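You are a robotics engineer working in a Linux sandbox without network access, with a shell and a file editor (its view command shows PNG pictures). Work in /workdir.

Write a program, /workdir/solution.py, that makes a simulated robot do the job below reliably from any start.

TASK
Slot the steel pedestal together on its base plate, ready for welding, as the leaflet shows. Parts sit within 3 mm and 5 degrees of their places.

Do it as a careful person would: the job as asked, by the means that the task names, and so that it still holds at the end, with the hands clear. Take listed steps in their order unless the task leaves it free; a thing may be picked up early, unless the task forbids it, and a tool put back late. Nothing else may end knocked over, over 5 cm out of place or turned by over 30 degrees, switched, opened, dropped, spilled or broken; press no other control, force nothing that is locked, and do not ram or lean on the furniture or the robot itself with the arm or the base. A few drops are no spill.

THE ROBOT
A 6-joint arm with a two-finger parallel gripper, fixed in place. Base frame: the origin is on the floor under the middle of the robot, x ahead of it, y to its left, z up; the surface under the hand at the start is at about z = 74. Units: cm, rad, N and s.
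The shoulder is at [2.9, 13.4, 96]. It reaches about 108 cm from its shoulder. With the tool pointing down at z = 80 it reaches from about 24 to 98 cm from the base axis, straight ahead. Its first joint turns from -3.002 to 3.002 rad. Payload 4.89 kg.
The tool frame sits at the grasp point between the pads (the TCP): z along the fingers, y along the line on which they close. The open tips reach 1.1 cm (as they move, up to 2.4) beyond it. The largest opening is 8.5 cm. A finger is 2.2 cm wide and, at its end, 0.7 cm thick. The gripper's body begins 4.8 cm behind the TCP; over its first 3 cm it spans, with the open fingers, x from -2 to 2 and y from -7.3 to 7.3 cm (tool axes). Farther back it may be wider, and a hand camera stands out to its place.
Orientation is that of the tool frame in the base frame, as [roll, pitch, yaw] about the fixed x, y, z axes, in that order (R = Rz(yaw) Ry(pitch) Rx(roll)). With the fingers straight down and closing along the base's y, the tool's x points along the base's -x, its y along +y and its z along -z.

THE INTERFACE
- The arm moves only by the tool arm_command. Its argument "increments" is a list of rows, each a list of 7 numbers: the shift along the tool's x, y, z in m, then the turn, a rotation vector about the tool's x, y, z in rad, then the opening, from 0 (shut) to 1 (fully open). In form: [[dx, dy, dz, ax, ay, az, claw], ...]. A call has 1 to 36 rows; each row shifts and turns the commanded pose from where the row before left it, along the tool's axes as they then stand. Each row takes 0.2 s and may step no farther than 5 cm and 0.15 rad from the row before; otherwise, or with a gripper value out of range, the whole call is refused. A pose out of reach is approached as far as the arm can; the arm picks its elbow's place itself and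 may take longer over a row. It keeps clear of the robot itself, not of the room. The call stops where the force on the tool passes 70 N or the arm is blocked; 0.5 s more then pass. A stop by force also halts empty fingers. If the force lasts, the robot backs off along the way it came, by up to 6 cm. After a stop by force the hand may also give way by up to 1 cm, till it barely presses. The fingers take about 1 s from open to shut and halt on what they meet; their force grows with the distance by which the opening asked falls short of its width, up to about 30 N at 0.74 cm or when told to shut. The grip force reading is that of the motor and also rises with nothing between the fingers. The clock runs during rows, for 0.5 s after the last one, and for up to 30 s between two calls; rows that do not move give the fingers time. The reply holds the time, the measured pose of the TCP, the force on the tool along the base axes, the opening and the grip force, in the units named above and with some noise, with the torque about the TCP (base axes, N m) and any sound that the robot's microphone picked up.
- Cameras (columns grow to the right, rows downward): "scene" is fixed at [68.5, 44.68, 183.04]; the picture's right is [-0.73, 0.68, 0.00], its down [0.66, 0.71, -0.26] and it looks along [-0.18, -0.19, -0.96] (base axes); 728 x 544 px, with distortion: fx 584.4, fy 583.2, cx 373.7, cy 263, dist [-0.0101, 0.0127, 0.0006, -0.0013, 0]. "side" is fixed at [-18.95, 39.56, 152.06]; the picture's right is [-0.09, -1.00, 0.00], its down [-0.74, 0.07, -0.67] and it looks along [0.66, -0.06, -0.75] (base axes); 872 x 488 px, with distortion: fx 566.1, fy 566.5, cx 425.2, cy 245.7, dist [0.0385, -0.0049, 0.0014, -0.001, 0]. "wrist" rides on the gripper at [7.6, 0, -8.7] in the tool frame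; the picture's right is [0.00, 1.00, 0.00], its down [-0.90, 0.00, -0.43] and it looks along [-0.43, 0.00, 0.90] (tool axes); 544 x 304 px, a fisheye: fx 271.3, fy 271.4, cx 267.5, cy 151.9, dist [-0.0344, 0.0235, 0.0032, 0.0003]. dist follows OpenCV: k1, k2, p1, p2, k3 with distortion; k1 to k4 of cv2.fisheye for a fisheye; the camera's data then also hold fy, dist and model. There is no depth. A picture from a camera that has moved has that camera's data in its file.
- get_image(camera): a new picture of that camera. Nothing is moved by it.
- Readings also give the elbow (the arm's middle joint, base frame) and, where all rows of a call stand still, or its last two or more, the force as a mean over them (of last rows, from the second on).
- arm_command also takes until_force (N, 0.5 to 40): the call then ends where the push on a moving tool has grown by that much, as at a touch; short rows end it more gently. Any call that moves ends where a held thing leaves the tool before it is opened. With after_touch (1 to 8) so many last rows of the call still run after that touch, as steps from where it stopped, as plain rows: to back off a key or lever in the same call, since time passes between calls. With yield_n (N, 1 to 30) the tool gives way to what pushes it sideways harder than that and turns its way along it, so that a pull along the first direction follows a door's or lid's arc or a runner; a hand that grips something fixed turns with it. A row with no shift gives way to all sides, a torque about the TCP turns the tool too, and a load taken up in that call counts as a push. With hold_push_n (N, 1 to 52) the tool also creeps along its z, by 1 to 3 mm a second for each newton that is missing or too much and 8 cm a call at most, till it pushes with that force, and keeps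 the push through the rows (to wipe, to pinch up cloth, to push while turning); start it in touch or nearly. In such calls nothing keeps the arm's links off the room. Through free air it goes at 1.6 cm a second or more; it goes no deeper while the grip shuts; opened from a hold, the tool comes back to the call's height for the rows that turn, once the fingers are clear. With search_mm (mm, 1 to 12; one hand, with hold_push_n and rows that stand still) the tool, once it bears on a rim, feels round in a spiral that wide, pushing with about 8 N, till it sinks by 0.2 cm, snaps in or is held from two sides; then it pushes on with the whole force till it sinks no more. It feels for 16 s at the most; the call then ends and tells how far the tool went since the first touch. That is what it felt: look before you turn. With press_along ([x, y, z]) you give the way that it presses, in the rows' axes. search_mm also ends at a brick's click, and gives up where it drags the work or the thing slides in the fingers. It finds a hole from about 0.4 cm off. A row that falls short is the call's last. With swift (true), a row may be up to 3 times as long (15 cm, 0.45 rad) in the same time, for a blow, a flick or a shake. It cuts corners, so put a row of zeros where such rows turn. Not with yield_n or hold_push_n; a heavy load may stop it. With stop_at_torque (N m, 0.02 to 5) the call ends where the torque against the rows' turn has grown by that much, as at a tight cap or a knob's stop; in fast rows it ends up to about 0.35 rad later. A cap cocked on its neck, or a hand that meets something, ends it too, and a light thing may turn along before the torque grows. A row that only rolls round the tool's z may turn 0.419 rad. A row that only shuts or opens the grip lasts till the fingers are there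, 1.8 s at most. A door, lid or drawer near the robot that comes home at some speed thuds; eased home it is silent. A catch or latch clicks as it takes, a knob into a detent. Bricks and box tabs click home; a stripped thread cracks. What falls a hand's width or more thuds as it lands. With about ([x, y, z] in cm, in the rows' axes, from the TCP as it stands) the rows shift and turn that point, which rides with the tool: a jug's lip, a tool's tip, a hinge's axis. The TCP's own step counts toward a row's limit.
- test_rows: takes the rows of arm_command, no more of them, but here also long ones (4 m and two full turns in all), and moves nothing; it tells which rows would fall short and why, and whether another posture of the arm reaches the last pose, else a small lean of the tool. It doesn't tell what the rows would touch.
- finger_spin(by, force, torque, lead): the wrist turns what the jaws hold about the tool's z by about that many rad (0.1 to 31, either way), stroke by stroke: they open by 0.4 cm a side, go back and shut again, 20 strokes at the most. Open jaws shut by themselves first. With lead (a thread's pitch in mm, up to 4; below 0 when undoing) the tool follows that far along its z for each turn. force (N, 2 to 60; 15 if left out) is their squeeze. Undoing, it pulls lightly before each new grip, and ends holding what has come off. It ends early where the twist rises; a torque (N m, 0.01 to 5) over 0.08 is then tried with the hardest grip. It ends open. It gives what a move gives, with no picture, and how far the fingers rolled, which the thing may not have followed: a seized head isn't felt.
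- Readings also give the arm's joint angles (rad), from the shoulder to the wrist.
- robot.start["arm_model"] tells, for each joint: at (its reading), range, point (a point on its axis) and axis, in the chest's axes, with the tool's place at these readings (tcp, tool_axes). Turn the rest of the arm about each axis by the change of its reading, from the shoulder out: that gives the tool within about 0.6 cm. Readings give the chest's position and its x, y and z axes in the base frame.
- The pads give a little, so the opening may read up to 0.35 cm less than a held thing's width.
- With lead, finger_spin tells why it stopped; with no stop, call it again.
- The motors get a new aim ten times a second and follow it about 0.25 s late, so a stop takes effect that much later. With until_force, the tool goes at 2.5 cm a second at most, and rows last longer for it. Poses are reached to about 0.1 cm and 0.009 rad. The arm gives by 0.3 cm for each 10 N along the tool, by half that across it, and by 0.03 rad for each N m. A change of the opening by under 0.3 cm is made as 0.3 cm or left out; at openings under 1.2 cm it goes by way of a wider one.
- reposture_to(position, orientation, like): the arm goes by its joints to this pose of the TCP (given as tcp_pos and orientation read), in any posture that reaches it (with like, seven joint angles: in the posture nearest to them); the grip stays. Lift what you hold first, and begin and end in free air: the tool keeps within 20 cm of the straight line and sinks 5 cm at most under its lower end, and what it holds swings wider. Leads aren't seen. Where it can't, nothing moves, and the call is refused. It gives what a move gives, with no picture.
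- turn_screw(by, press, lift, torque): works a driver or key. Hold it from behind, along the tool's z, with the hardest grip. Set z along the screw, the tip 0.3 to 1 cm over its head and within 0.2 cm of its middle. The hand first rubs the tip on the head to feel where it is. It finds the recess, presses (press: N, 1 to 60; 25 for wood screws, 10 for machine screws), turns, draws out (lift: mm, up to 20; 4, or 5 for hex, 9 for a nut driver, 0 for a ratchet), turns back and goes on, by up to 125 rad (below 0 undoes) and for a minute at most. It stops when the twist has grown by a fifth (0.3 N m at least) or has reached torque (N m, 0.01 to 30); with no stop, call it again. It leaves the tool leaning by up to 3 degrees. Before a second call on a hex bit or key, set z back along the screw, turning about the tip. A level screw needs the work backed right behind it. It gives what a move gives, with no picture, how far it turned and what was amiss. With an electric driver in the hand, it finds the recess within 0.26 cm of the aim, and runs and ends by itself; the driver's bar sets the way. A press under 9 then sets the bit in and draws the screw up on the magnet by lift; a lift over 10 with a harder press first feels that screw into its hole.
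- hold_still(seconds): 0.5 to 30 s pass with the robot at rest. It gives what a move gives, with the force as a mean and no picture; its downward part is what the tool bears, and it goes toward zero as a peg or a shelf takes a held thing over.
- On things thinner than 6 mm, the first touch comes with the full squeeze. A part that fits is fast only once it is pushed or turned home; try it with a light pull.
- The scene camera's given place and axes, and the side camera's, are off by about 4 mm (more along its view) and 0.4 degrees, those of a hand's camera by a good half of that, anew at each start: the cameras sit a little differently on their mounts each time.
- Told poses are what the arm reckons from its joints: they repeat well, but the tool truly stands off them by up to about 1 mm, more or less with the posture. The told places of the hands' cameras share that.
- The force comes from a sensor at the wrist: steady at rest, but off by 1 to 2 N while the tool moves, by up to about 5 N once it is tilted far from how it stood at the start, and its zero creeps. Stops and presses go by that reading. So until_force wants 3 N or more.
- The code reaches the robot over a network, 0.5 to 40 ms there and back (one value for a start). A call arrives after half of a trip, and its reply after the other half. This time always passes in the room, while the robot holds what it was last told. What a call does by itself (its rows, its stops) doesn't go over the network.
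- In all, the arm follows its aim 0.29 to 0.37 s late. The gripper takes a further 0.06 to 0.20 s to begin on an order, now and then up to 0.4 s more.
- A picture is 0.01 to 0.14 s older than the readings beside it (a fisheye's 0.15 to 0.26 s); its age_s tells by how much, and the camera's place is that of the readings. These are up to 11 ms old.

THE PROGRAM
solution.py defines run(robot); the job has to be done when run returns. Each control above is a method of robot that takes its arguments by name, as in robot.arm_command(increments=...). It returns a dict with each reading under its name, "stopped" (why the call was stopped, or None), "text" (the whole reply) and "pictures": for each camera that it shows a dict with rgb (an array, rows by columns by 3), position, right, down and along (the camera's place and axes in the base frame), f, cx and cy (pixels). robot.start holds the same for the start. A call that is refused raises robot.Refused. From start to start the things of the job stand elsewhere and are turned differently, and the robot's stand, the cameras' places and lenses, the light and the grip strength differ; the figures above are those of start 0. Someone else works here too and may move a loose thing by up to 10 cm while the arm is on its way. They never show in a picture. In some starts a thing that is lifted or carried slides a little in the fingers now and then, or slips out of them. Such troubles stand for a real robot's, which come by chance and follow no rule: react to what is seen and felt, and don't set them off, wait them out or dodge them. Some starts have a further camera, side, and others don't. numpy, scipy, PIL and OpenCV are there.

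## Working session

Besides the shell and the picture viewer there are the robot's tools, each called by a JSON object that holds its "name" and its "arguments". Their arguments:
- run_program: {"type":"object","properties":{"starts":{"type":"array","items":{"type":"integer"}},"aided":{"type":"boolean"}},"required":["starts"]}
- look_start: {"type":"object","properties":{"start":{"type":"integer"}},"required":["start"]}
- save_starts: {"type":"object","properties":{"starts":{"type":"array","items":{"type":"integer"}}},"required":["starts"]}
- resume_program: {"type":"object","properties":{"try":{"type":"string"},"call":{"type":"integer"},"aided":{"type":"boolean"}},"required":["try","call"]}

Start 0 reads:
clock: 0.0
tcp_pos: [50.6, 24.14, 97.59]
orientation: [3.141, 0.0, -3.141]
contact_force: [0.0, 0.0, 0.0]
moment: [0.0, 0.0, 0.0]
width: 8.52
grip_force: 0.2
joint angles: [0.229, 0.08, 0.0, 1.927, 2.005, 1.571, 0.229]
elbow: [9.11, 1.4, 138.4]
chest position: [-0.01, -0.01, 96.01]
chest axes: [[1.0, 0.0, 0.0], [0.0, 1.0, 0.0], [0.0, 0.0, 1.0]]
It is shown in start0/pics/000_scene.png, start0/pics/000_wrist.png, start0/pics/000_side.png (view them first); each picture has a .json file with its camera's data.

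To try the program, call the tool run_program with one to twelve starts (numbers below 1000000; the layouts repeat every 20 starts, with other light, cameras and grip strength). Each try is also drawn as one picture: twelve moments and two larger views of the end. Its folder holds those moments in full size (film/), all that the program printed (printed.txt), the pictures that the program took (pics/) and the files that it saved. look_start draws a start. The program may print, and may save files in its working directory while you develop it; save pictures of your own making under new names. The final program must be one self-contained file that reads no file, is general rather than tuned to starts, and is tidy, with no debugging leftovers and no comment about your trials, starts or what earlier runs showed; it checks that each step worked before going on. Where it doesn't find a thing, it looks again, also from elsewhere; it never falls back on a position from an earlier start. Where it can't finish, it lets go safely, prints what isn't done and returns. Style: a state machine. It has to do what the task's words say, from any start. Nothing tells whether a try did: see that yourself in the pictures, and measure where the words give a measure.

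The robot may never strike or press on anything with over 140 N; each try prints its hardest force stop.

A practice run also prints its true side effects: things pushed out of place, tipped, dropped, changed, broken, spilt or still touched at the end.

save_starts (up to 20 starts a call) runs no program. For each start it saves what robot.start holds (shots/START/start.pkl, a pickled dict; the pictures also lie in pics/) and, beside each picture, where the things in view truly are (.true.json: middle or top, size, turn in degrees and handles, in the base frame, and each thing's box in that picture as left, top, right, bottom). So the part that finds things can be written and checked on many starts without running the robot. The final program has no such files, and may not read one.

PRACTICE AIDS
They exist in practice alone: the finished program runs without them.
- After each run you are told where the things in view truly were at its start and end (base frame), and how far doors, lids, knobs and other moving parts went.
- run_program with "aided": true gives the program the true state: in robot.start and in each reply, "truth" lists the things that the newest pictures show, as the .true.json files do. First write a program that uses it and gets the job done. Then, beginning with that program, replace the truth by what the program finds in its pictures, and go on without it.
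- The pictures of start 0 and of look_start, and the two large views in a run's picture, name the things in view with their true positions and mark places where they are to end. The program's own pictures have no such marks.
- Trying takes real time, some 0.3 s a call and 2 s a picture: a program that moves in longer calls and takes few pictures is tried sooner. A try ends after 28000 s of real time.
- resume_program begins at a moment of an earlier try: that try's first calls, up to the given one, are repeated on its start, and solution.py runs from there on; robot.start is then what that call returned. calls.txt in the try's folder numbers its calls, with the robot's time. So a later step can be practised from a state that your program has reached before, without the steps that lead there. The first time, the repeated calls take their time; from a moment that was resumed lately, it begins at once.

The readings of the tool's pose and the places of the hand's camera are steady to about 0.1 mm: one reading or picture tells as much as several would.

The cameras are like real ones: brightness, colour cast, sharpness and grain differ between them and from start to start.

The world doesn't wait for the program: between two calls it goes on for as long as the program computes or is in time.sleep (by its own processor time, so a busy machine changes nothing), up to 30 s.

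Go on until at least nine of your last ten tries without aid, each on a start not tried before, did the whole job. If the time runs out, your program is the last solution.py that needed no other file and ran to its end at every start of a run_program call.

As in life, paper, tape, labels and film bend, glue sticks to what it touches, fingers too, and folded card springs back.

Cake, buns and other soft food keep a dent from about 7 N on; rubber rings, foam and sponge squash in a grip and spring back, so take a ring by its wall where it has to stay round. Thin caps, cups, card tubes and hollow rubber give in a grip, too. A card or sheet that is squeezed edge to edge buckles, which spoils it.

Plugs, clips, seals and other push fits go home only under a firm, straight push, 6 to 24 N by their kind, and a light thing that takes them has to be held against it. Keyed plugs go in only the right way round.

```bash
cd /workdir; ls -laR . | head -50; cat start0/pics/*.json; nproc; python3 -c "import cv2, scipy, numpy; print(cv2.__version__, scipy.__version__, numpy.__version__)"; pip list 2>/dev/null
```

```text
.:
total 16
drwxr-xr-x  4 agent agent 4096 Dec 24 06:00 .
drwxr-xr-x 22 root  root  4096 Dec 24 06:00 ..
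drwxr-xr-x  2 agent agent 4096 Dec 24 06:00 pics
drwxr-xr-x  3 agent agent 4096 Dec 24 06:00 start0

./pics:
total 8
drwxr-xr-x 2 agent agent 4096 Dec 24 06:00 .
drwxr-xr-x 4 agent agent 4096 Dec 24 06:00 ..

./start0:
total 12
drwxr-xr-x 3 agent agent 4096 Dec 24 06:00 .
drwxr-xr-x 4 agent agent 4096 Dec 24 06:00 ..
drwxr-xr-x 2 agent agent 4096 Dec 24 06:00 pics

./start0/pics:
total 1440
drwxr-xr-x 2 agent agent   4096 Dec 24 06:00 .
drwxr-xr-x 3 agent agent   4096 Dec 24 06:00 ..
-rw-r--r-- 1 agent agent    274 Jan  1  1970 000_scene.json
-rw-r--r-- 1 agent agent 566109 Jan  1  1970 000_scene.png
-rw-r--r-- 1 agent agent    275 Jan  1  1970 000_side.json
-rw-r--r-- 1 agent agent 635883 Jan  1  1970 000_side.png
-rw-r--r-- 1 agent agent    268 Jan  1  1970 000_wrist.json
-rw-r--r-- 1 agent agent 242306 Jan  1  1970 000_wrist.png
{"position": [68.5, 44.68, 183.04], "right": [-0.7316, 0.6818, 0.0], "down": [0.6577, 0.7058, -0.2633], "along": [-0.1795, -0.1926, -0.9647], "f": 584.4, "cx": 373.7, "cy": 263.0, "fy": 583.2, "dist": [-0.0101, 0.0127, 0.0006, -0.0013, 0], "model": "radial", "age_s": 0.087}{"position": [-18.95, 39.56, 152.06], "right": [-0.0895, -0.996, 0.0], "down": [-0.7433, 0.0668, -0.6656], "along": [0.6629, -0.0596, -0.7463], "f": 566.1, "cx": 425.2, "cy": 245.7, "fy": 566.5, "dist": [0.0385, -0.0049, 0.0014, -0.001, 0], "model": "radial", "age_s": 0.043}{"position": [42.96, 24.18, 106.34], "right": [0.001, 1.0, 0.0003], "down": [0.9025, -0.001, 0.4306], "along": [0.4306, -0.0002, -0.9025], "f": 271.3, "cx": 267.5, "cy": 151.9, "fy": 271.4, "dist": [-0.0344, 0.0235, 0.0032, 0.0003], "model": "fisheye", "age_s": 0.185}2
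4.12.0 1.16.1 2.3.5
```

View /workdir/start0/pics/000_scene.png

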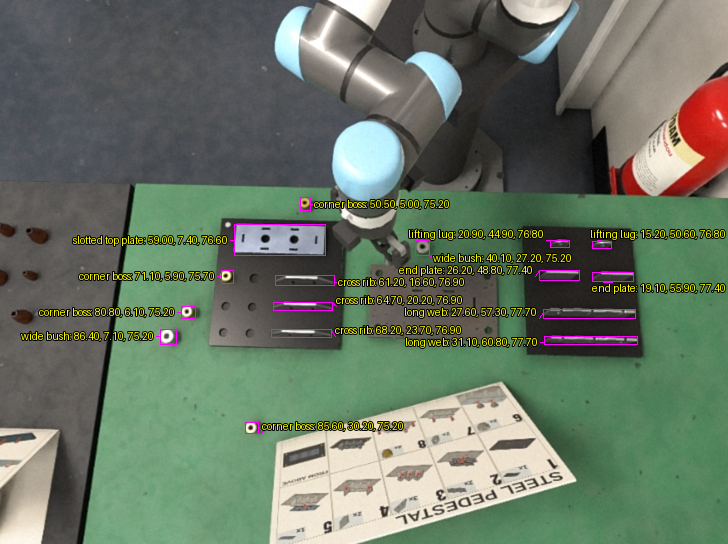

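View /workdir/start0/pics/000_wrist.png

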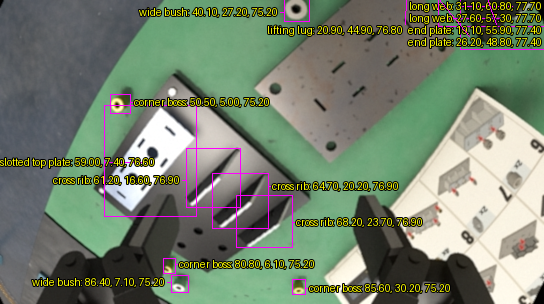

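View /workdir/start0/pics/000_side.png

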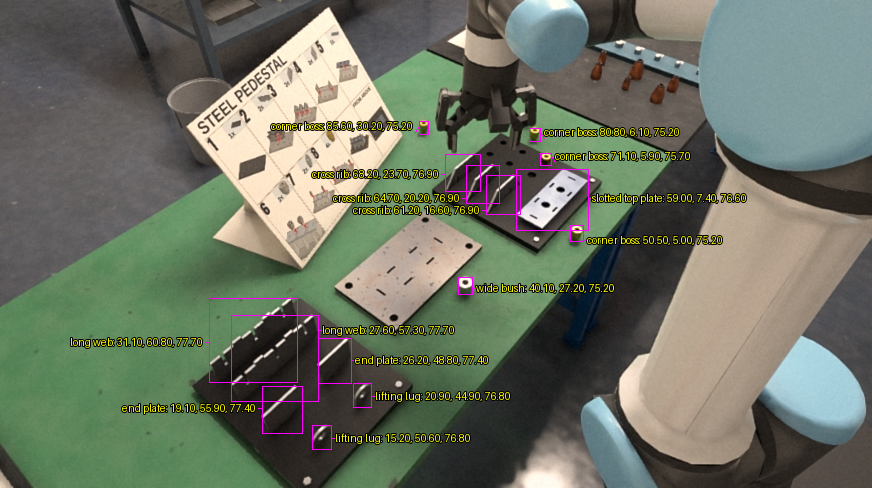

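{"name": "save_starts", "arguments": {"starts": [0,1,2,3,4,5,6,7,8,9,10,11,12,13,14,15,16,17,18,19]}}

```text
shots/0: start.pkl, pics/000_scene.true.json, pics/000_wrist.true.json, pics/000_side.true.json
shots/1: start.pkl, pics/000_scene.true.json, pics/000_wrist.true.json, pics/000_side.true.json
shots/2: start.pkl, pics/000_scene.true.json, pics/000_wrist.true.json, pics/000_side.true.json
shots/3: start.pkl, pics/000_scene.true.json, pics/000_wrist.true.json, pics/000_side.true.json
shots/4: start.pkl, pics/000_scene.true.json, pics/000_wrist.true.json, pics/000_side.true.json
shots/5: start.pkl, pics/000_scene.true.json, pics/000_wrist.true.json, pics/000_side.true.json
shots/6: start.pkl, pics/000_scene.true.json, pics/000_wrist.true.json, pics/000_side.true.json
shots/7: start.pkl, pics/000_scene.true.json, pics/000_wrist.true.json, pics/000_side.true.json
shots/8: start.pkl, pics/000_scene.true.json, pics/000_wrist.true.json, pics/000_side.true.json
shots/9: start.pkl, pics/000_scene.true.json, pics/000_wrist.true.json, pics/000_side.true.json
shots/10: start.pkl, pics/000_scene.true.json, pics/000_wrist.true.json, pics/000_side.true.json
shots/11: start.pkl, pics/000_scene.true.json, pics/000_wrist.true.json, pics/000_side.true.json
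shots/12: start.pkl, pics/000_scene.true.json, pics/000_wrist.true.json, pics/000_side.true.json
shots/13: start.pkl, pics/000_scene.true.json, pics/000_wrist.true.json, pics/000_side.true.json
shots/14: start.pkl, pics/000_scene.true.json, pics/000_wrist.true.json, pics/000_side.true.json
shots/15: start.pkl, pics/000_scene.true.json, pics/000_wrist.true.json, pics/000_side.true.json
shots/16: start.pkl, pics/000_scene.true.json, pics/000_wrist.true.json, pics/000_side.true.json
shots/17: start.pkl, pics/000_scene.true.json, pics/000_wrist.true.json, pics/000_side.true.json
shots/18: start.pkl, pics/000_scene.true.json, pics/000_wrist.true.json, pics/000_side.true.json
shots/19: start.pkl, pics/000_scene.true.json, pics/000_wrist.true.json, pics/000_side.true.json
```

```bash
cd /workdir; ls shots/0 shots/0/pics; cat shots/0/pics/000_scene.true.json; python3 -c "
import pickle
s=pickle.load(open('shots/0/start.pkl','rb'))
for k,v in s.items():
    if k=='pictures':
        for c,p in v.items(): print(c,{a:(b if a!='rgb' else b.shape) for a,b in p.items()})
    else: print(k,v)
"
```

```text
shots/0:
pics
start.pkl

shots/0/pics:
000_scene.json
000_scene.png
000_scene.true.json
000_side.json
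000_side.png
000_side.true.json
000_wrist.json
000_wrist.png
000_wrist.true.json
{"time_s": 0.0, "things": [{"name": "long web", "centre": [31.1, 60.8, 77.7], "size": [15.0, 0.4, 6.4], "yaw": -45.0, "tilt": 0, "foot_top_z": [74.5, 80.9], "box": [544, 336, 637, 344]}, {"name": "long web", "centre": [27.6, 57.3, 77.7], "size": [15.0, 0.4, 6.4], "yaw": -45.0, "tilt": 0, "foot_top_z": [74.5, 80.9], "box": [543, 309, 635, 318]}, {"name": "cross rib", "centre": [68.2, 23.7, 76.9], "size": [11.0, 0.4, 5.0], "yaw": -45.0, "tilt": 0, "foot_top_z": [74.4, 79.4], "box": [271, 329, 331, 337]}, {"name": "cross rib", "centre": [64.7, 20.2, 76.9], "size": [11.0, 0.4, 5.0], "yaw": -45.0, "tilt": 0, "foot_top_z": [74.4, 79.4], "box": [273, 302, 332, 310]}, {"name": "cross rib", "centre": [61.2, 16.6, 76.9], "size": [11.0, 0.4, 5.0], "yaw": -45.0, "tilt": 0, "foot_top_z": [74.4, 79.4], "box": [275, 275, 334, 285]}, {"name": "end plate", "centre": [19.1, 55.9, 77.4], "size": [5.8, 0.4, 5.9], "yaw": -45.0, "tilt": 0, "foot_top_z": [74.5, 80.4], "box": [592, 272, 633, 281]}, {"name": "end plate", "centre": [26.2, 48.8, 77.4], "size": [5.8, 0.4, 5.9], "yaw": -45.0, "tilt": 0, "foot_top_z": [74.5, 80.4], "box": [539, 270, 579, 280]}, {"name": "slotted top plate", "centre": [59.0, 7.4, 76.6], "size": [17.0, 5.6, 0.5], "yaw": -45.0, "tilt": 0, "foot_top_z": [76.4, 76.9], "box": [234, 224, 325, 255]}, {"name": "wide bush", "centre": [40.1, 27.2, 75.2], "size": [2.5, 2.5, 2.5], "yaw": -39.0, "tilt": 0, "foot_top_z": [74.0, 76.5], "box": [415, 240, 429, 255]}, {"name": "wide bush", "centre": [86.4, 7.1, 75.2], "size": [2.5, 2.5, 2.5], "yaw": -88.0, "tilt": 0, "foot_top_z": [74.0, 76.5], "box": [160, 329, 176, 344]}, {"name": "lifting lug", "centre": [15.2, 50.6, 76.8], "size": [3.0, 0.4, 3.8], "yaw":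 -45.0, "tilt": 0, "foot_top_z": [74.9, 78.7], "box": [592, 241, 611, 248]}, {"name": "lifting lug", "centre": [20.9, 44.9, 76.8], "size": [3.0, 0.4, 3.8], "yaw": -45.0, "tilt": 0, "foot_top_z": [74.9, 78.7], "box": [550, 240, 569, 247]}, {"name": "corner boss", "centre": [71.1, 5.9, 75.7], "size": [2.0, 2.0, 2.5], "yaw": 56.0, "tilt": 0, "foot_top_z": [74.5, 77.0], "box": [221, 270, 233, 283]}, {"name": "corner boss", "centre": [80.8, 6.1, 75.2], "size": [2.0, 2.0, 2.5], "yaw": -143.0, "tilt": 0, "foot_top_z": [74.0, 76.5], "box": [181, 306, 195, 318]}, {"name": "corner boss", "centre": [85.6, 30.2, 75.2], "size": [2.0, 2.0, 2.5], "yaw": 44.0, "tilt": 0, "foot_top_z": [74.0, 76.5], "box": [245, 422, 258, 433]}, {"name": "corner boss", "centre": [50.5, 5.0, 75.2], "size": [2.0, 2.0, 2.5], "yaw": -39.0, "tilt": 0, "foot_top_z": [74.0, 76.5], "box": [300, 197, 310, 210]}]}stopped None
text clock: 0.0
tcp_pos: [50.6, 24.14, 97.59]
orientation: [3.141, 0.0, -3.141]
contact_force: [0.0, 0.0, 0.0]
moment: [0.0, 0.0, 0.0]
width: 8.52
grip_force: 0.2
joint angles: [0.229, 0.08, 0.0, 1.927, 2.005, 1.571, 0.229]
elbow: [9.11, 1.4, 138.4]
chest position: [-0.01, -0.01, 96.01]
chest axes: [[1.0, 0.0, 0.0], [0.0, 1.0, 0.0], [0.0, 0.0, 1.0]]
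clock 0.0
tcp_pos [50.6, 24.14, 97.59]
orientation [3.141, 0.0, -3.141]
contact_force [0.0, 0.0, 0.0]
moment [0.0, 0.0, 0.0]
width 8.52
grip_force 0.2
joint angles [0.229, 0.08, 0.0, 1.927, 2.005, 1.571, 0.229]
elbow [9.11, 1.4, 138.4]
chest position [-0.01, -0.01, 96.01]
chest axes [[1.0, 0.0, 0.0], [0.0, 1.0, 0.0], [0.0, 0.0, 1.0]]
scene {'position': array([ 68.5 ,  44.68, 183.04]), 'right': array([-0.7316,  0.6818,  0.    ]), 'down': array([ 0.6577,  0.7058, -0.2633]), 'along': array([-0.1795, -0.1926, -0.9647]), 'f': 584.4, 'cx': 373.7, 'cy': 263.0, 'fy': 583.2, 'dist': array([-0.0101,  0.0127,  0.0006, -0.0013,  0.    ]), 'model': 'radial', 'age_s': 0.087, 'rgb': (544, 728, 3)}
wrist {'position': array([ 42.96,  24.18, 106.34]), 'right': array([1.e-03, 1.e+00, 3.e-04]), 'down': array([ 0.9025, -0.001 ,  0.4306]), 'along': array([ 4.306e-01, -2.000e-04, -9.025e-01]), 'f': 271.3, 'cx': 267.5, 'cy': 151.9, 'fy': 271.4, 'dist': array([-0.0344,  0.0235,  0.0032,  0.0003]), 'model': 'fisheye', 'age_s': 0.185, 'rgb': (304, 544, 3)}
side {'position': array([-18.95,  39.56, 152.06]), 'right': array([-0.0895, -0.996 ,  0.    ]), 'down': array([-0.7433,  0.0668, -0.6656]), 'along': array([ 0.6629, -0.0596, -0.7463]), 'f': 566.1, 'cx': 425.2, 'cy': 245.7, 'fy': 566.5, 'dist': array([ 0.0385, -0.0049,  0.0014, -0.001 ,  0.    ]), 'model': 'radial', 'age_s': 0.043, 'rgb': (488, 872, 3)}
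arm_model {'at': [0.22811, 0.07959, 0.0, 1.92702, 2.00591, 1.5701, 0.22864], 'range': [[-2.96706, 2.96706], [-1.65806, 1.95477], [0.0, 0.0], [0.03491, 2.86234], [-1.15192, 4.76475], [-2.96706, 2.96706], [-3.05433, 3.05433]], 'point': [[6.0, 0.0, 0.0], [2.88, 13.44, 0.0], [2.88, 13.44, 0.0], [9.13, 1.45, 42.37], [43.75, 9.48, 25.82], [40.88, 21.85, 25.82], [50.61, 24.12, 15.81]], 'axis': [[0.0, 0.0, 1.0], [-0.2261, 0.9741, 0.0], [0.0, 0.0, 0.0], [-0.2261, 0.9741, 0.0], [0.2261, -0.9741, 0.0], [-0.9741, -0.2261, 0.0007], [-0.0008, 0.0005, -1.0]], 'slides': [False, False, False, False, False, False, False], 'tcp': [50.6, 24.13, 1.61], 'tool_axes': [[-1.0, 0.0006, 0.0008], [0.0006, 1.0, 0.0005], [-0.0008, 0.0005, -1.0]]}
```

```bash
cd /workdir; python3 -c "
import pickle, numpy as np
for i in range(20):
    s=pickle.load(open(f'shots/{i}/start.pkl','rb'))
    print(i, s['tcp_pos'], s['orientation'], s['arm_model'].get('tcp') if 0 else '', [k for k in s if 'joint' in k or 'chest' in k])
    for c,p in s['pictures'].items(): print('   ',c,p['rgb'].shape,p['position'],p['along'],p['f'],p.get('model'))
"
```

```text
0 [50.6, 24.14, 97.59] [3.141, 0.0, -3.141]  ['joint angles', 'chest position', 'chest axes']
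    scene (544, 728, 3) [ 68.5   44.68 183.04] [-0.1795 -0.1926 -0.9647] 584.4 radial
    wrist (304, 544, 3) [ 42.96  24.18 106.34] [ 4.306e-01 -2.000e-04 -9.025e-01] 271.3 fisheye
    side (488, 872, 3) [-18.95  39.56 152.06] [ 0.6629 -0.0596 -0.7463] 566.1 radial
1 [41.65, 23.73, 107.31] [3.141, 0.002, -3.141]  ['joint angles', 'chest position', 'chest axes']
    scene (544, 728, 3) [ 53.13 -41.3  137.17] [-0.0015  0.8097 -0.5869] 657.3 radial
    wrist (304, 544, 3) [ 33.97  23.69 116.02] [ 4.332e-01 -8.000e-04 -9.013e-01] 271.3 fisheye
    side (488, 872, 3) [107.9  -15.92 137.17] [-0.583   0.5418 -0.6055] 470.5 radial
2 [15.59, 51.5, 97.55] [3.141, 0.0, -3.14]  ['joint angles', 'chest position', 'chest axes']
    scene (544, 728, 3) [ 52.01  -0.8  178.65] [ 0.0071  0.3443 -0.9388] 590.8 radial
    wrist (304, 544, 3) [  7.99  51.45 106.23] [ 4.304e-01  5.000e-04 -9.027e-01] 271.3 fisheye
    side (488, 872, 3) [ 79.22 -43.27 137.86] [-0.3148  0.7624 -0.5653] 558.4 radial
3 [44.35, -3.48, 100.75] [-3.14, 0.0, 3.142]  ['joint angles', 'chest position', 'chest axes']
    scene (544, 728, 3) [ 37.52  -1.5  216.73] [ 0.1238  0.2745 -0.9536] 733.2 radial
    wrist (304, 544, 3) [ 36.81  -3.52 109.45] [ 0.4308 -0.001  -0.9025] 271.3 fisheye
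    side (488, 872, 3) [ 81.96 -32.43 150.41] [-0.2442  0.6899 -0.6815] 485.8 radial
4 [50.47, 24.45, 99.62] [3.142, 0.0, 3.141]  ['joint angles', 'chest position', 'chest axes']
    scene (544, 728, 3) [ 58.59  51.03 219.76] [-0.1062 -0.1137 -0.9878] 733.2 radial
    wrist (304, 544, 3) [ 42.99  24.42 108.35] [ 0.4317  0.0014 -0.902 ] 271.3 fisheye
    side (488, 872, 3) [ 52.01 -51.08 117.05] [-0.0277  0.9341 -0.356 ] 651.1 radial
5 [43.03, -3.7, 99.71] [-3.142, 0.0, 3.141]  ['joint angles', 'chest position', 'chest axes']
    scene (544, 728, 3) [ 15.72  21.01 178.43] [ 0.4083  0.1259 -0.9041] 622.0 radial
    wrist (304, 544, 3) [ 35.47  -3.77 108.42] [ 0.4293  0.     -0.9032] 271.3 fisheye
    side (488, 872, 3) [ 64.36 -35.23 160.37] [-0.0464  0.6515 -0.7572] 521.0 radial
6 [48.38, 28.25, 106.48] [-3.142, 0.0, 3.141]  ['joint angles', 'chest position', 'chest axes']
    scene (544, 728, 3) [ 67.22  55.04 181.65] [-0.1898 -0.2113 -0.9588] 613.9 radial
    wrist (304, 544, 3) [ 40.8   28.36 115.19] [ 4.304e-01 -6.000e-04 -9.026e-01] 271.3 fisheye
    side (488, 872, 3) [ 48.86 -52.81 136.96] [ 0.033   0.8353 -0.5488] 590.0 radial
7 [53.25, -9.57, 107.26] [3.142, 0.0, 3.141]  ['joint angles', 'chest position', 'chest axes']
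    scene (544, 728, 3) [ 15.25  13.88 179.87] [ 0.3774  0.1775 -0.9089] 719.8 radial
    wrist (304, 544, 3) [ 45.63  -9.67 115.97] [ 0.4288  0.0011 -0.9034] 271.3 fisheye
    side (488, 872, 3) [101.43  43.84 165.22] [-0.5266 -0.1912 -0.8284] 526.5 radial
8 [52.07, 20.96, 103.08] [3.142, 0.003, 3.14]  ['joint angles', 'chest position', 'chest axes']
    scene (544, 728, 3) [ 14.13  34.05 180.25] [ 0.2979  0.1117 -0.948 ] 733.2 radial
    wrist (304, 544, 3) [ 44.39  21.01 111.79] [ 4.334e-01 -9.000e-04 -9.011e-01] 271.3 fisheye
    side (488, 872, 3) [119.77  50.24 147.61] [-0.7287 -0.1199 -0.6743] 560.9 radial
9 [52.16, 20.58, 99.45] [3.142, 0.0, 3.141]  ['joint angles', 'chest position', 'chest axes']
    scene (544, 728, 3) [ 22.16  20.84 209.59] [ 0.3251  0.1465 -0.9343] 733.2 radial
    wrist (304, 544, 3) [ 44.5   20.54 108.18] [ 4.309e-01  6.000e-04 -9.024e-01] 271.3 fisheye
    side (488, 872, 3) [118.81  77.21 149.8 ] [-0.5996 -0.4071 -0.689 ] 593.4 radial
10 [26.61, 49.32, 104.74] [3.141, 0.0, -3.14]  ['joint angles', 'chest position', 'chest axes']
    scene (544, 728, 3) [ 14.52  14.   211.88] [ 0.1914  0.2335 -0.9533] 733.2 radial
    wrist (304, 544, 3) [ 18.97  49.33 113.44] [ 0.4317  0.0023 -0.902 ] 271.3 fisheye
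    side (488, 872, 3) [ 90.71 -53.85 153.2 ] [-0.3595  0.7505 -0.5546] 651.1 radial
11 [63.3, 9.48, 104.08] [-3.142, 0.0, -3.141]  ['joint angles', 'chest position', 'chest axes']
    scene (544, 728, 3) [  2.79  31.51 214.71] [ 0.3486 -0.0145 -0.9372] 733.2 radial
    wrist (304, 544, 3) [ 55.67   9.51 112.81] [ 0.4302 -0.001  -0.9028] 271.3 fisheye
    side (488, 872, 3) [ 48.16 -51.08 145.26] [ 0.067   0.7844 -0.6167] 651.1 radial
12 [23.16, 58.89, 102.35] [-3.141, 0.0, -3.14]  ['joint angles', 'chest position', 'chest axes']
    scene (544, 728, 3) [ 48.69   2.77 176.47] [-0.0323  0.2909 -0.9562] 619.7 radial
    wrist (304, 544, 3) [ 15.67  58.84 111.06] [ 0.4318  0.001  -0.902 ] 271.3 fisheye
    side (488, 872, 3) [ 53.33 -68.15 164.57] [-0.0627  0.7841 -0.6175] 651.1 radial
13 [55.13, -12.23, 101.38] [-3.142, 0.0, -3.141]  ['joint angles', 'chest position', 'chest axes']
    scene (544, 728, 3) [ 18.67   4.77 185.97] [ 0.3297  0.2487 -0.9107] 700.7 radial
    wrist (304, 544, 3) [ 47.57 -12.31 110.08] [ 0.4306 -0.0013 -0.9026] 271.3 fisheye
    side (488, 872, 3) [110.6  -51.86 181.13] [-0.4798  0.5354 -0.6951] 651.1 radial
14 [23.92, 39.5, 104.36] [-3.141, 0.0, -3.14]  ['joint angles', 'chest position', 'chest axes']
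    scene (544, 728, 3) [ 10.45  35.08 178.  ] [ 0.3568  0.0428 -0.9332] 590.6 radial
    wrist (304, 544, 3) [ 16.25  39.53 113.06] [ 0.4301 -0.001  -0.9028] 271.3 fisheye
    side (488, 872, 3) [ 54.58 -29.14 153.75] [ 0.0081  0.7059 -0.7083] 513.4 radial
15 [41.41, 43.06, 104.73] [3.141, 0.0, -3.142]  ['joint angles', 'chest position', 'chest axes']
    scene (544, 728, 3) [ 26.05  -0.44 218.15] [ 0.0922  0.2149 -0.9723] 690.8 radial
    wrist (304, 544, 3) [ 33.91  43.14 113.43] [ 0.43   -0.     -0.9029] 271.3 fisheye
    side (488, 872, 3) [ 42.67 -77.17 159.55] [ 0.0117  0.8411 -0.5408] 651.1 radial
16 [38.84, 43.56, 107.37] [-3.141, 0.0, -3.14]  ['joint angles', 'chest position', 'chest axes']
    scene (544, 728, 3) [ 26.32   9.47 215.73] [ 0.1264  0.2303 -0.9649] 733.2 radial
    wrist (304, 544, 3) [ 31.32  43.6  116.1 ] [ 4.299e-01  8.000e-04 -9.029e-01] 271.3 fisheye
    side (488, 872, 3) [ 81.51 -17.32 152.38] [-0.3243  0.6269 -0.7083] 469.2 radial
17 [35.94, 40.48, 98.63] [3.142, 0.0, -3.141]  ['joint angles', 'chest position', 'chest axes']
    scene (544, 728, 3) [ 29.33   1.56 181.21] [ 0.1154  0.3082 -0.9443] 606.3 radial
    wrist (304, 544, 3) [ 28.35  40.56 107.32] [ 0.4305  0.0013 -0.9026] 271.3 fisheye
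    side (488, 872, 3) [ 48.6  -77.58 162.83] [-0.0375  0.7896 -0.6125] 651.1 radial
18 [55.72, 6.49, 102.39] [-3.142, 0.002, -3.142]  ['joint angles', 'chest position', 'chest axes']
    scene (544, 728, 3) [ 17.39  35.13 177.52] [ 0.4331  0.0668 -0.8988] 574.3 radial
    wrist (304, 544, 3) [ 48.08   6.42 111.06] [ 4.308e-01 -3.000e-04 -9.025e-01] 271.3 fisheye
    side (488, 872, 3) [ 67.61 -77.25 153.57] [-0.0413  0.8445 -0.5339] 651.1 radial
19 [55.01, -5.36, 102.84] [3.14, 0.0, 3.141]  ['joint angles', 'chest position', 'chest axes']
    scene (544, 728, 3) [ 15.53   3.92 178.95] [ 0.3069  0.3257 -0.8943] 687.3 radial
    wrist (304, 544, 3) [ 47.56  -5.42 111.54] [ 4.311e-01  7.000e-04 -9.024e-01] 271.3 fisheye
    side (488, 872, 3) [-29.99  37.17 152.09] [ 0.7194 -0.0891 -0.6888] 542.2 radial
```

```bash
cd /workdir; mkdir -p v; python3 -c "
import pickle, numpy as np, cv2
for c in ['scene','side']:
  for g in range(5):
    ims=[]
    for i in range(g*4,g*4+4):
        s=pickle.load(open(f'shots/{i}/start.pkl','rb'))
        im=s['pictures'][c]['rgb'][:,:,::-1].copy()
        cv2.putText(im,str(i),(5,25),0,1,(0,255,255),2)
        ims.append(im)
    cv2.imwrite(f'v/{c}{g}.png',np.vstack([np.hstack(ims[:2]),np.hstack(ims[2:])]))
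"
```

```text
(no output)
```

View /workdir/v/scene0.png

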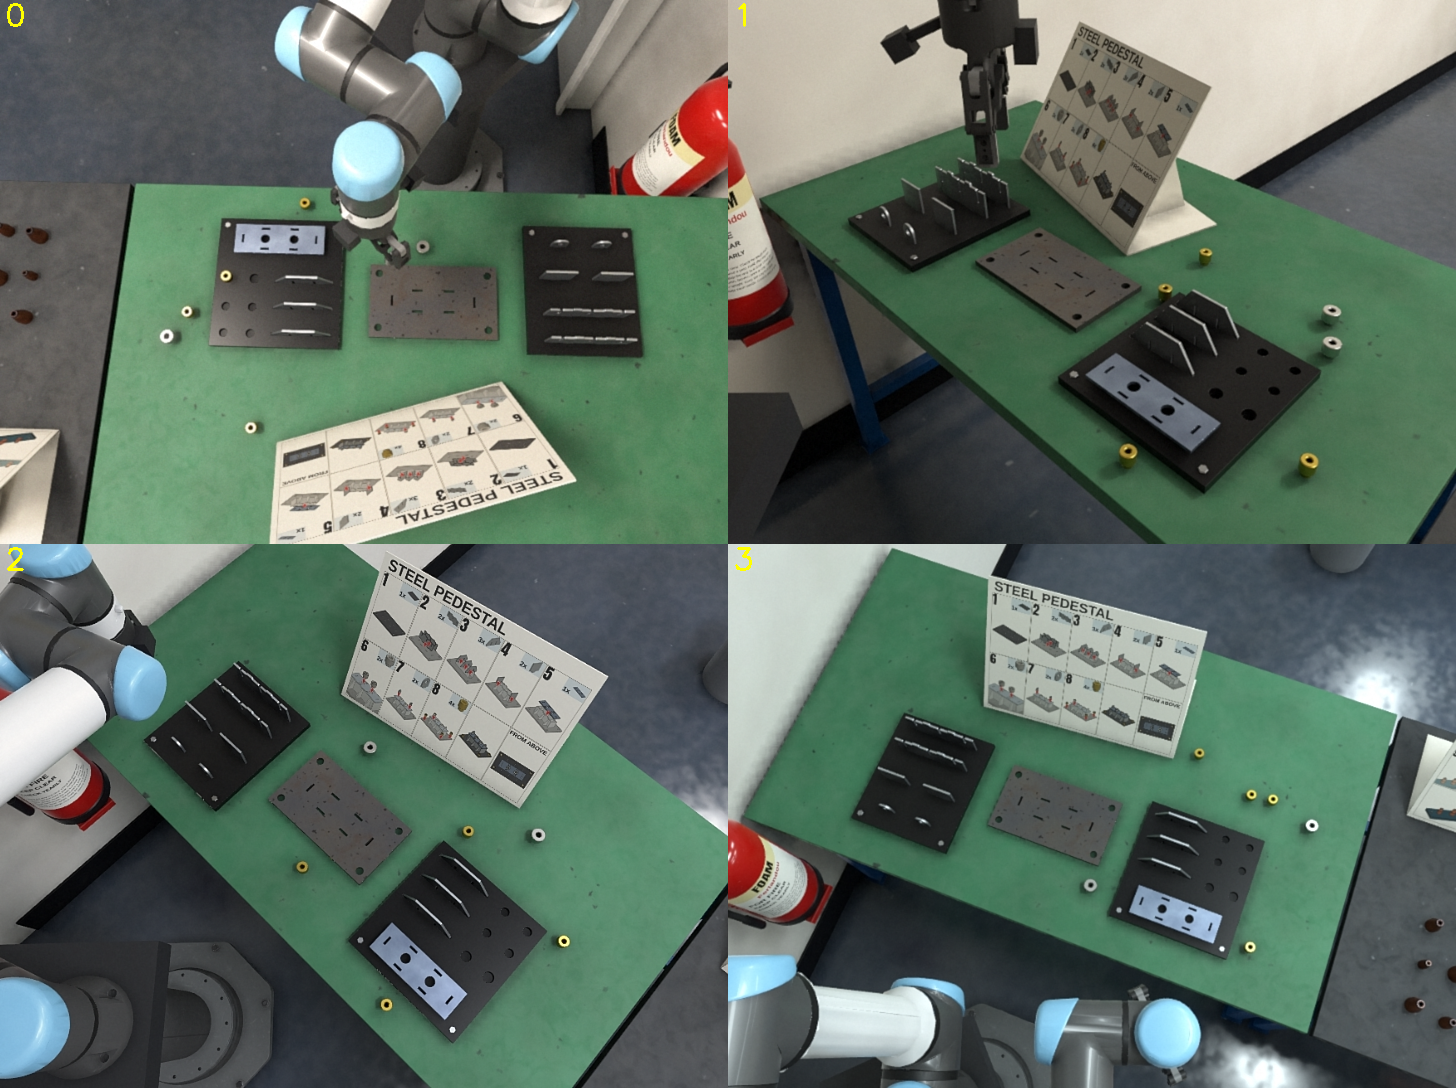

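View /workdir/v/scene1.png

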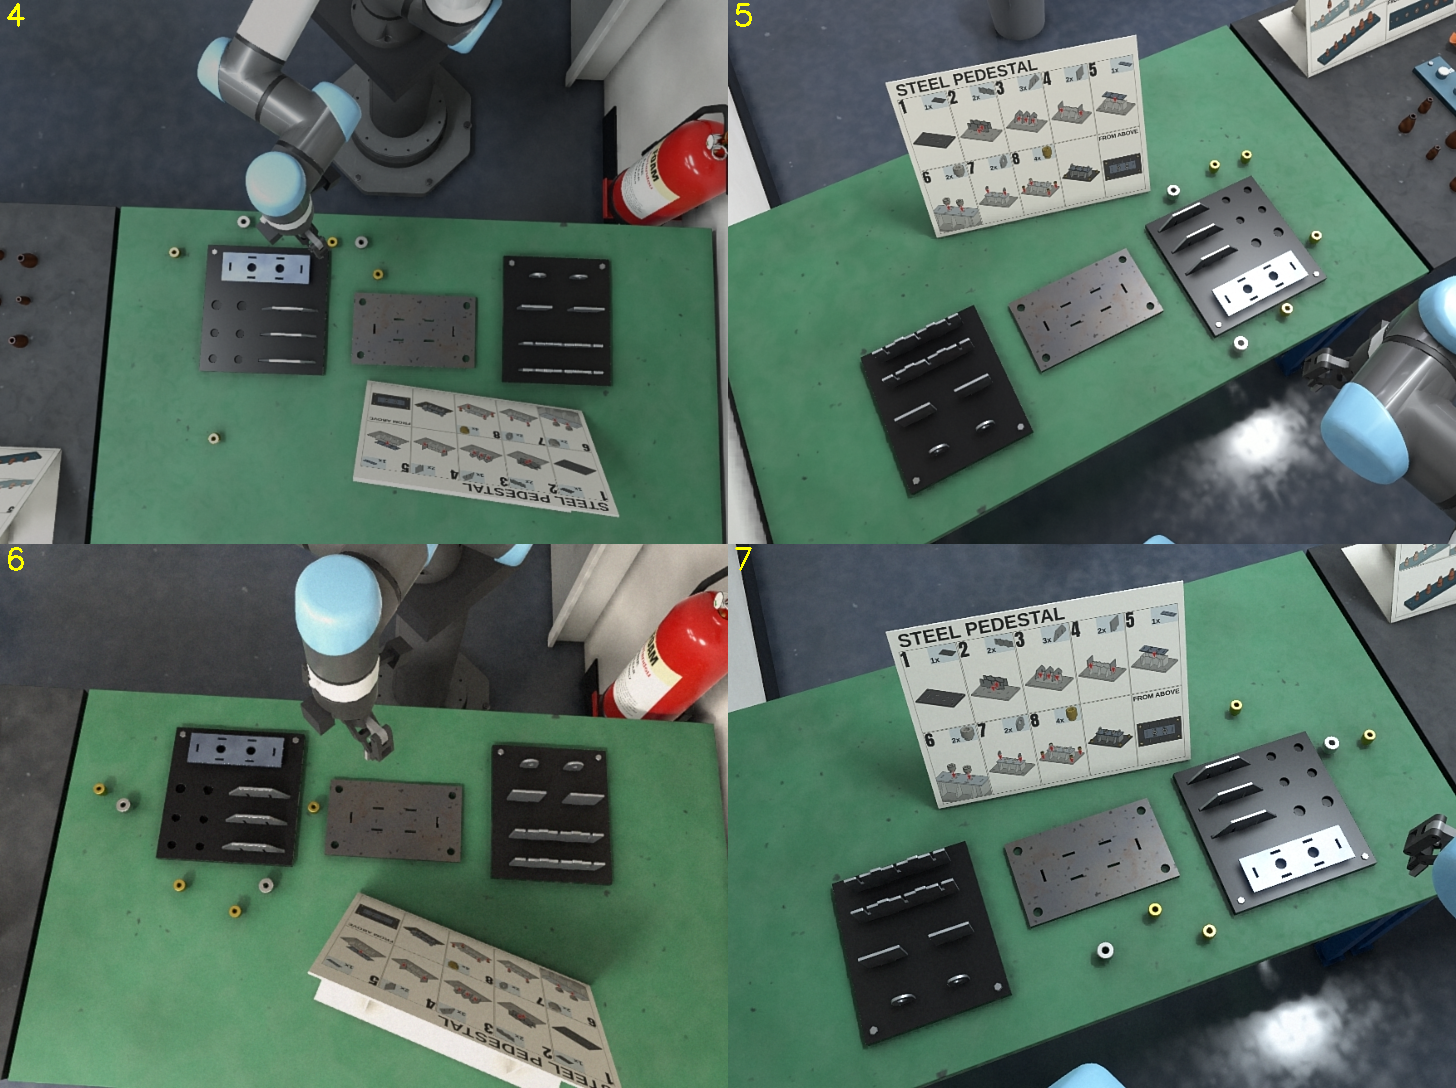

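View /workdir/v/scene2.png

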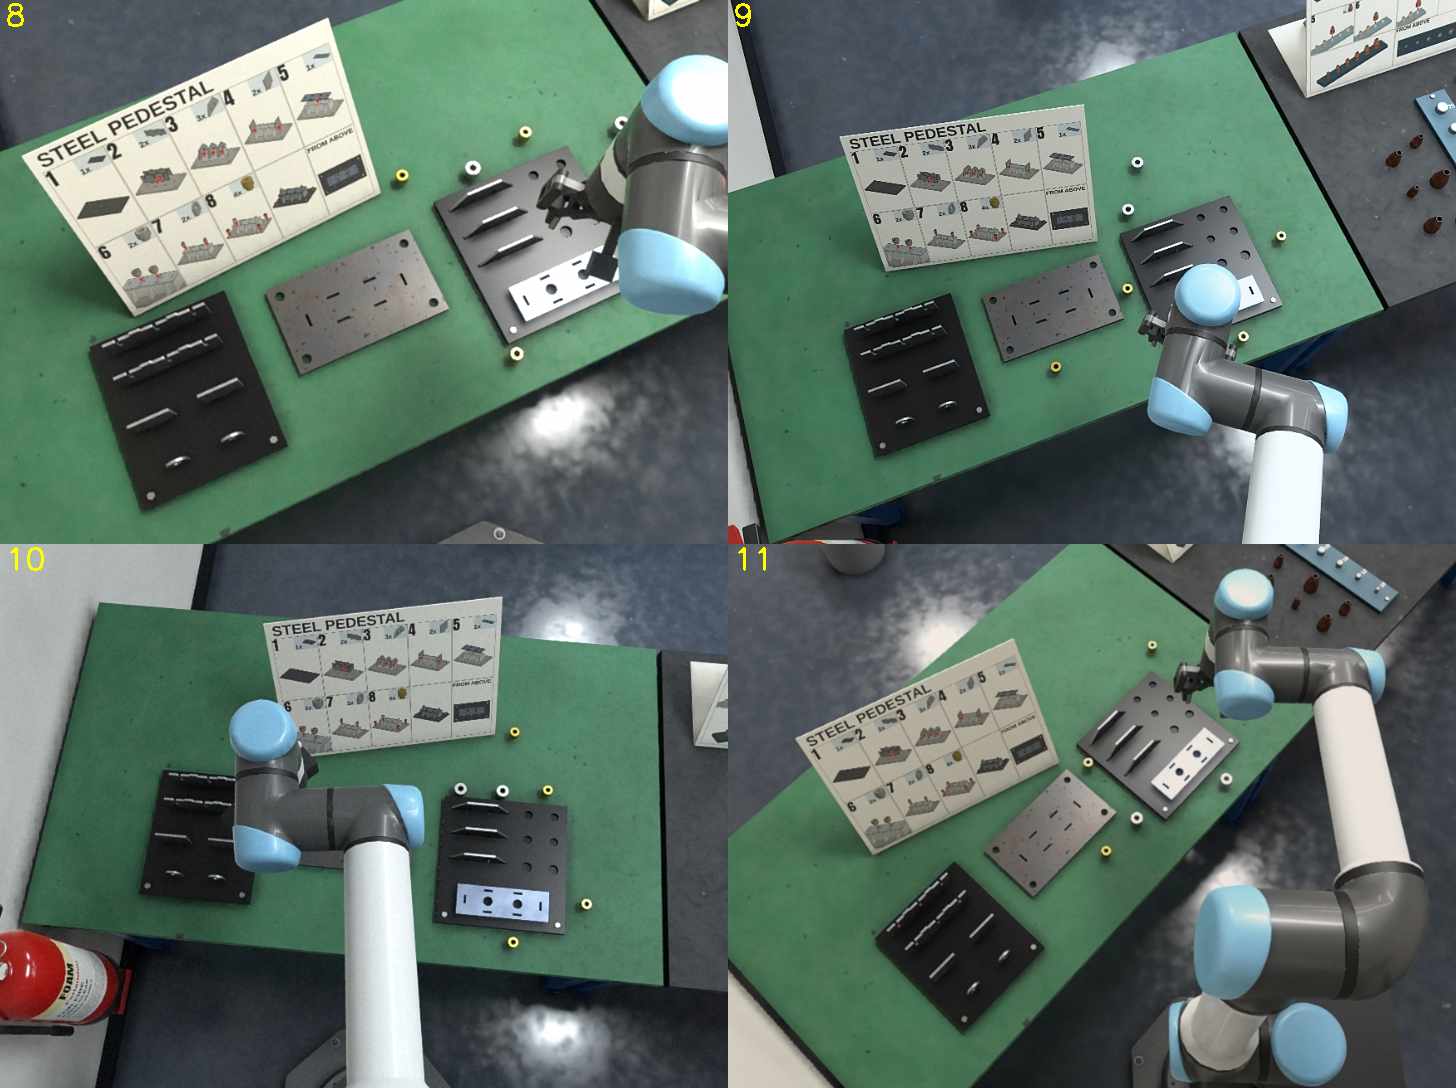

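View /workdir/v/scene3.png

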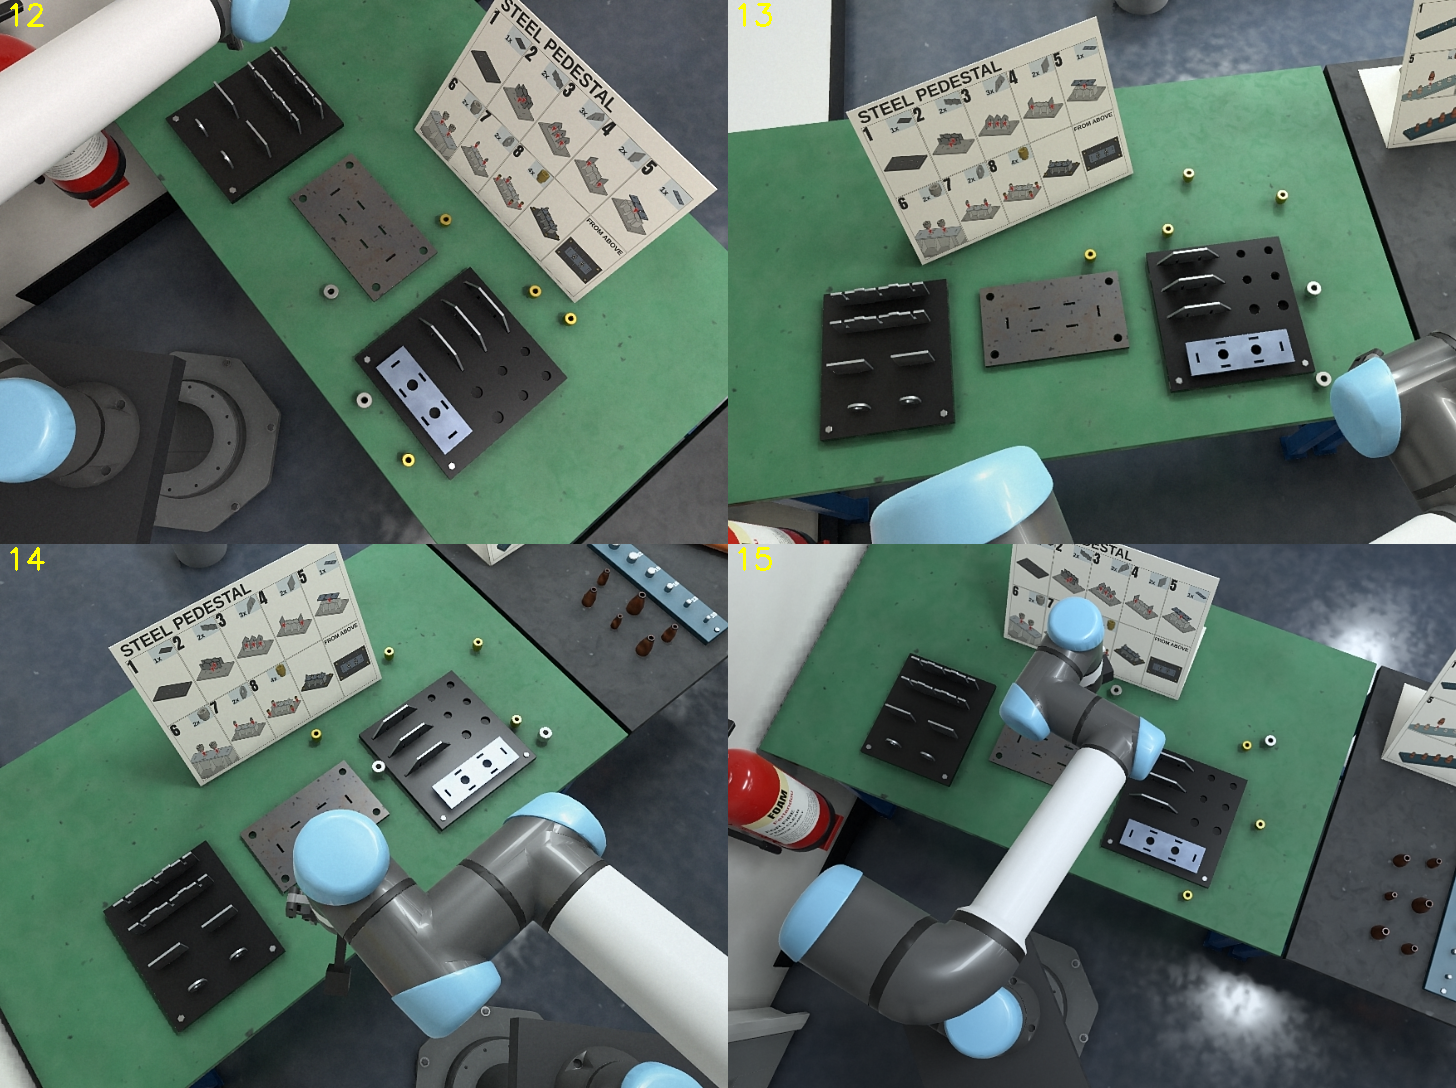

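View /workdir/v/scene4.png

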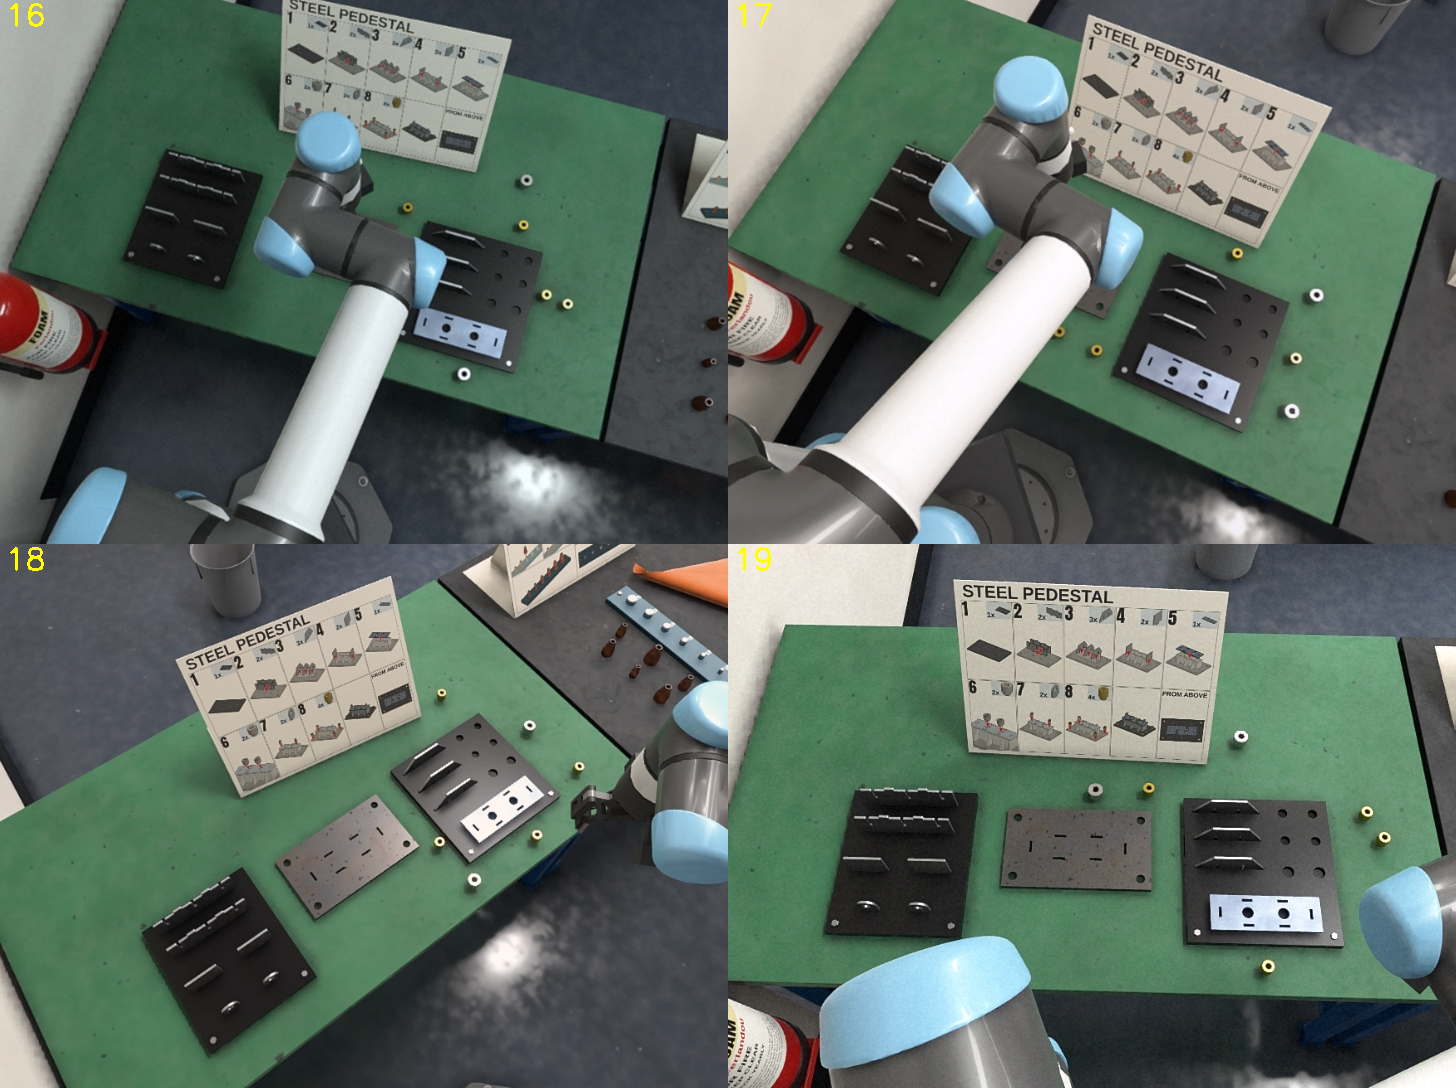

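{"name": "look_start", "arguments": {"start": 7}}

```text
clock: 0.0
tcp_pos: [53.25, -9.57, 107.26]
orientation: [3.142, 0.0, 3.141]
contact_force: [0.0, 0.0, 0.0]
moment: [0.0, 0.0, 0.0]
width: 8.51
grip_force: 0.1
joint angles: [-0.482, -0.052, 0.0, 1.803, 1.749, 1.571, -0.482]
elbow: [4.3, 1.71, 138.41]
chest position: [-0.01, 0.0, 96.0]
chest axes: [[1.0, 0.0002, 0.0], [-0.0002, 1.0, 0.0], [0.0, 0.0, 1.0]]
pictures: runs/002_start7/pics/000_scene.png, runs/002_start7/pics/000_wrist.png, runs/002_start7/pics/000_side.png
```

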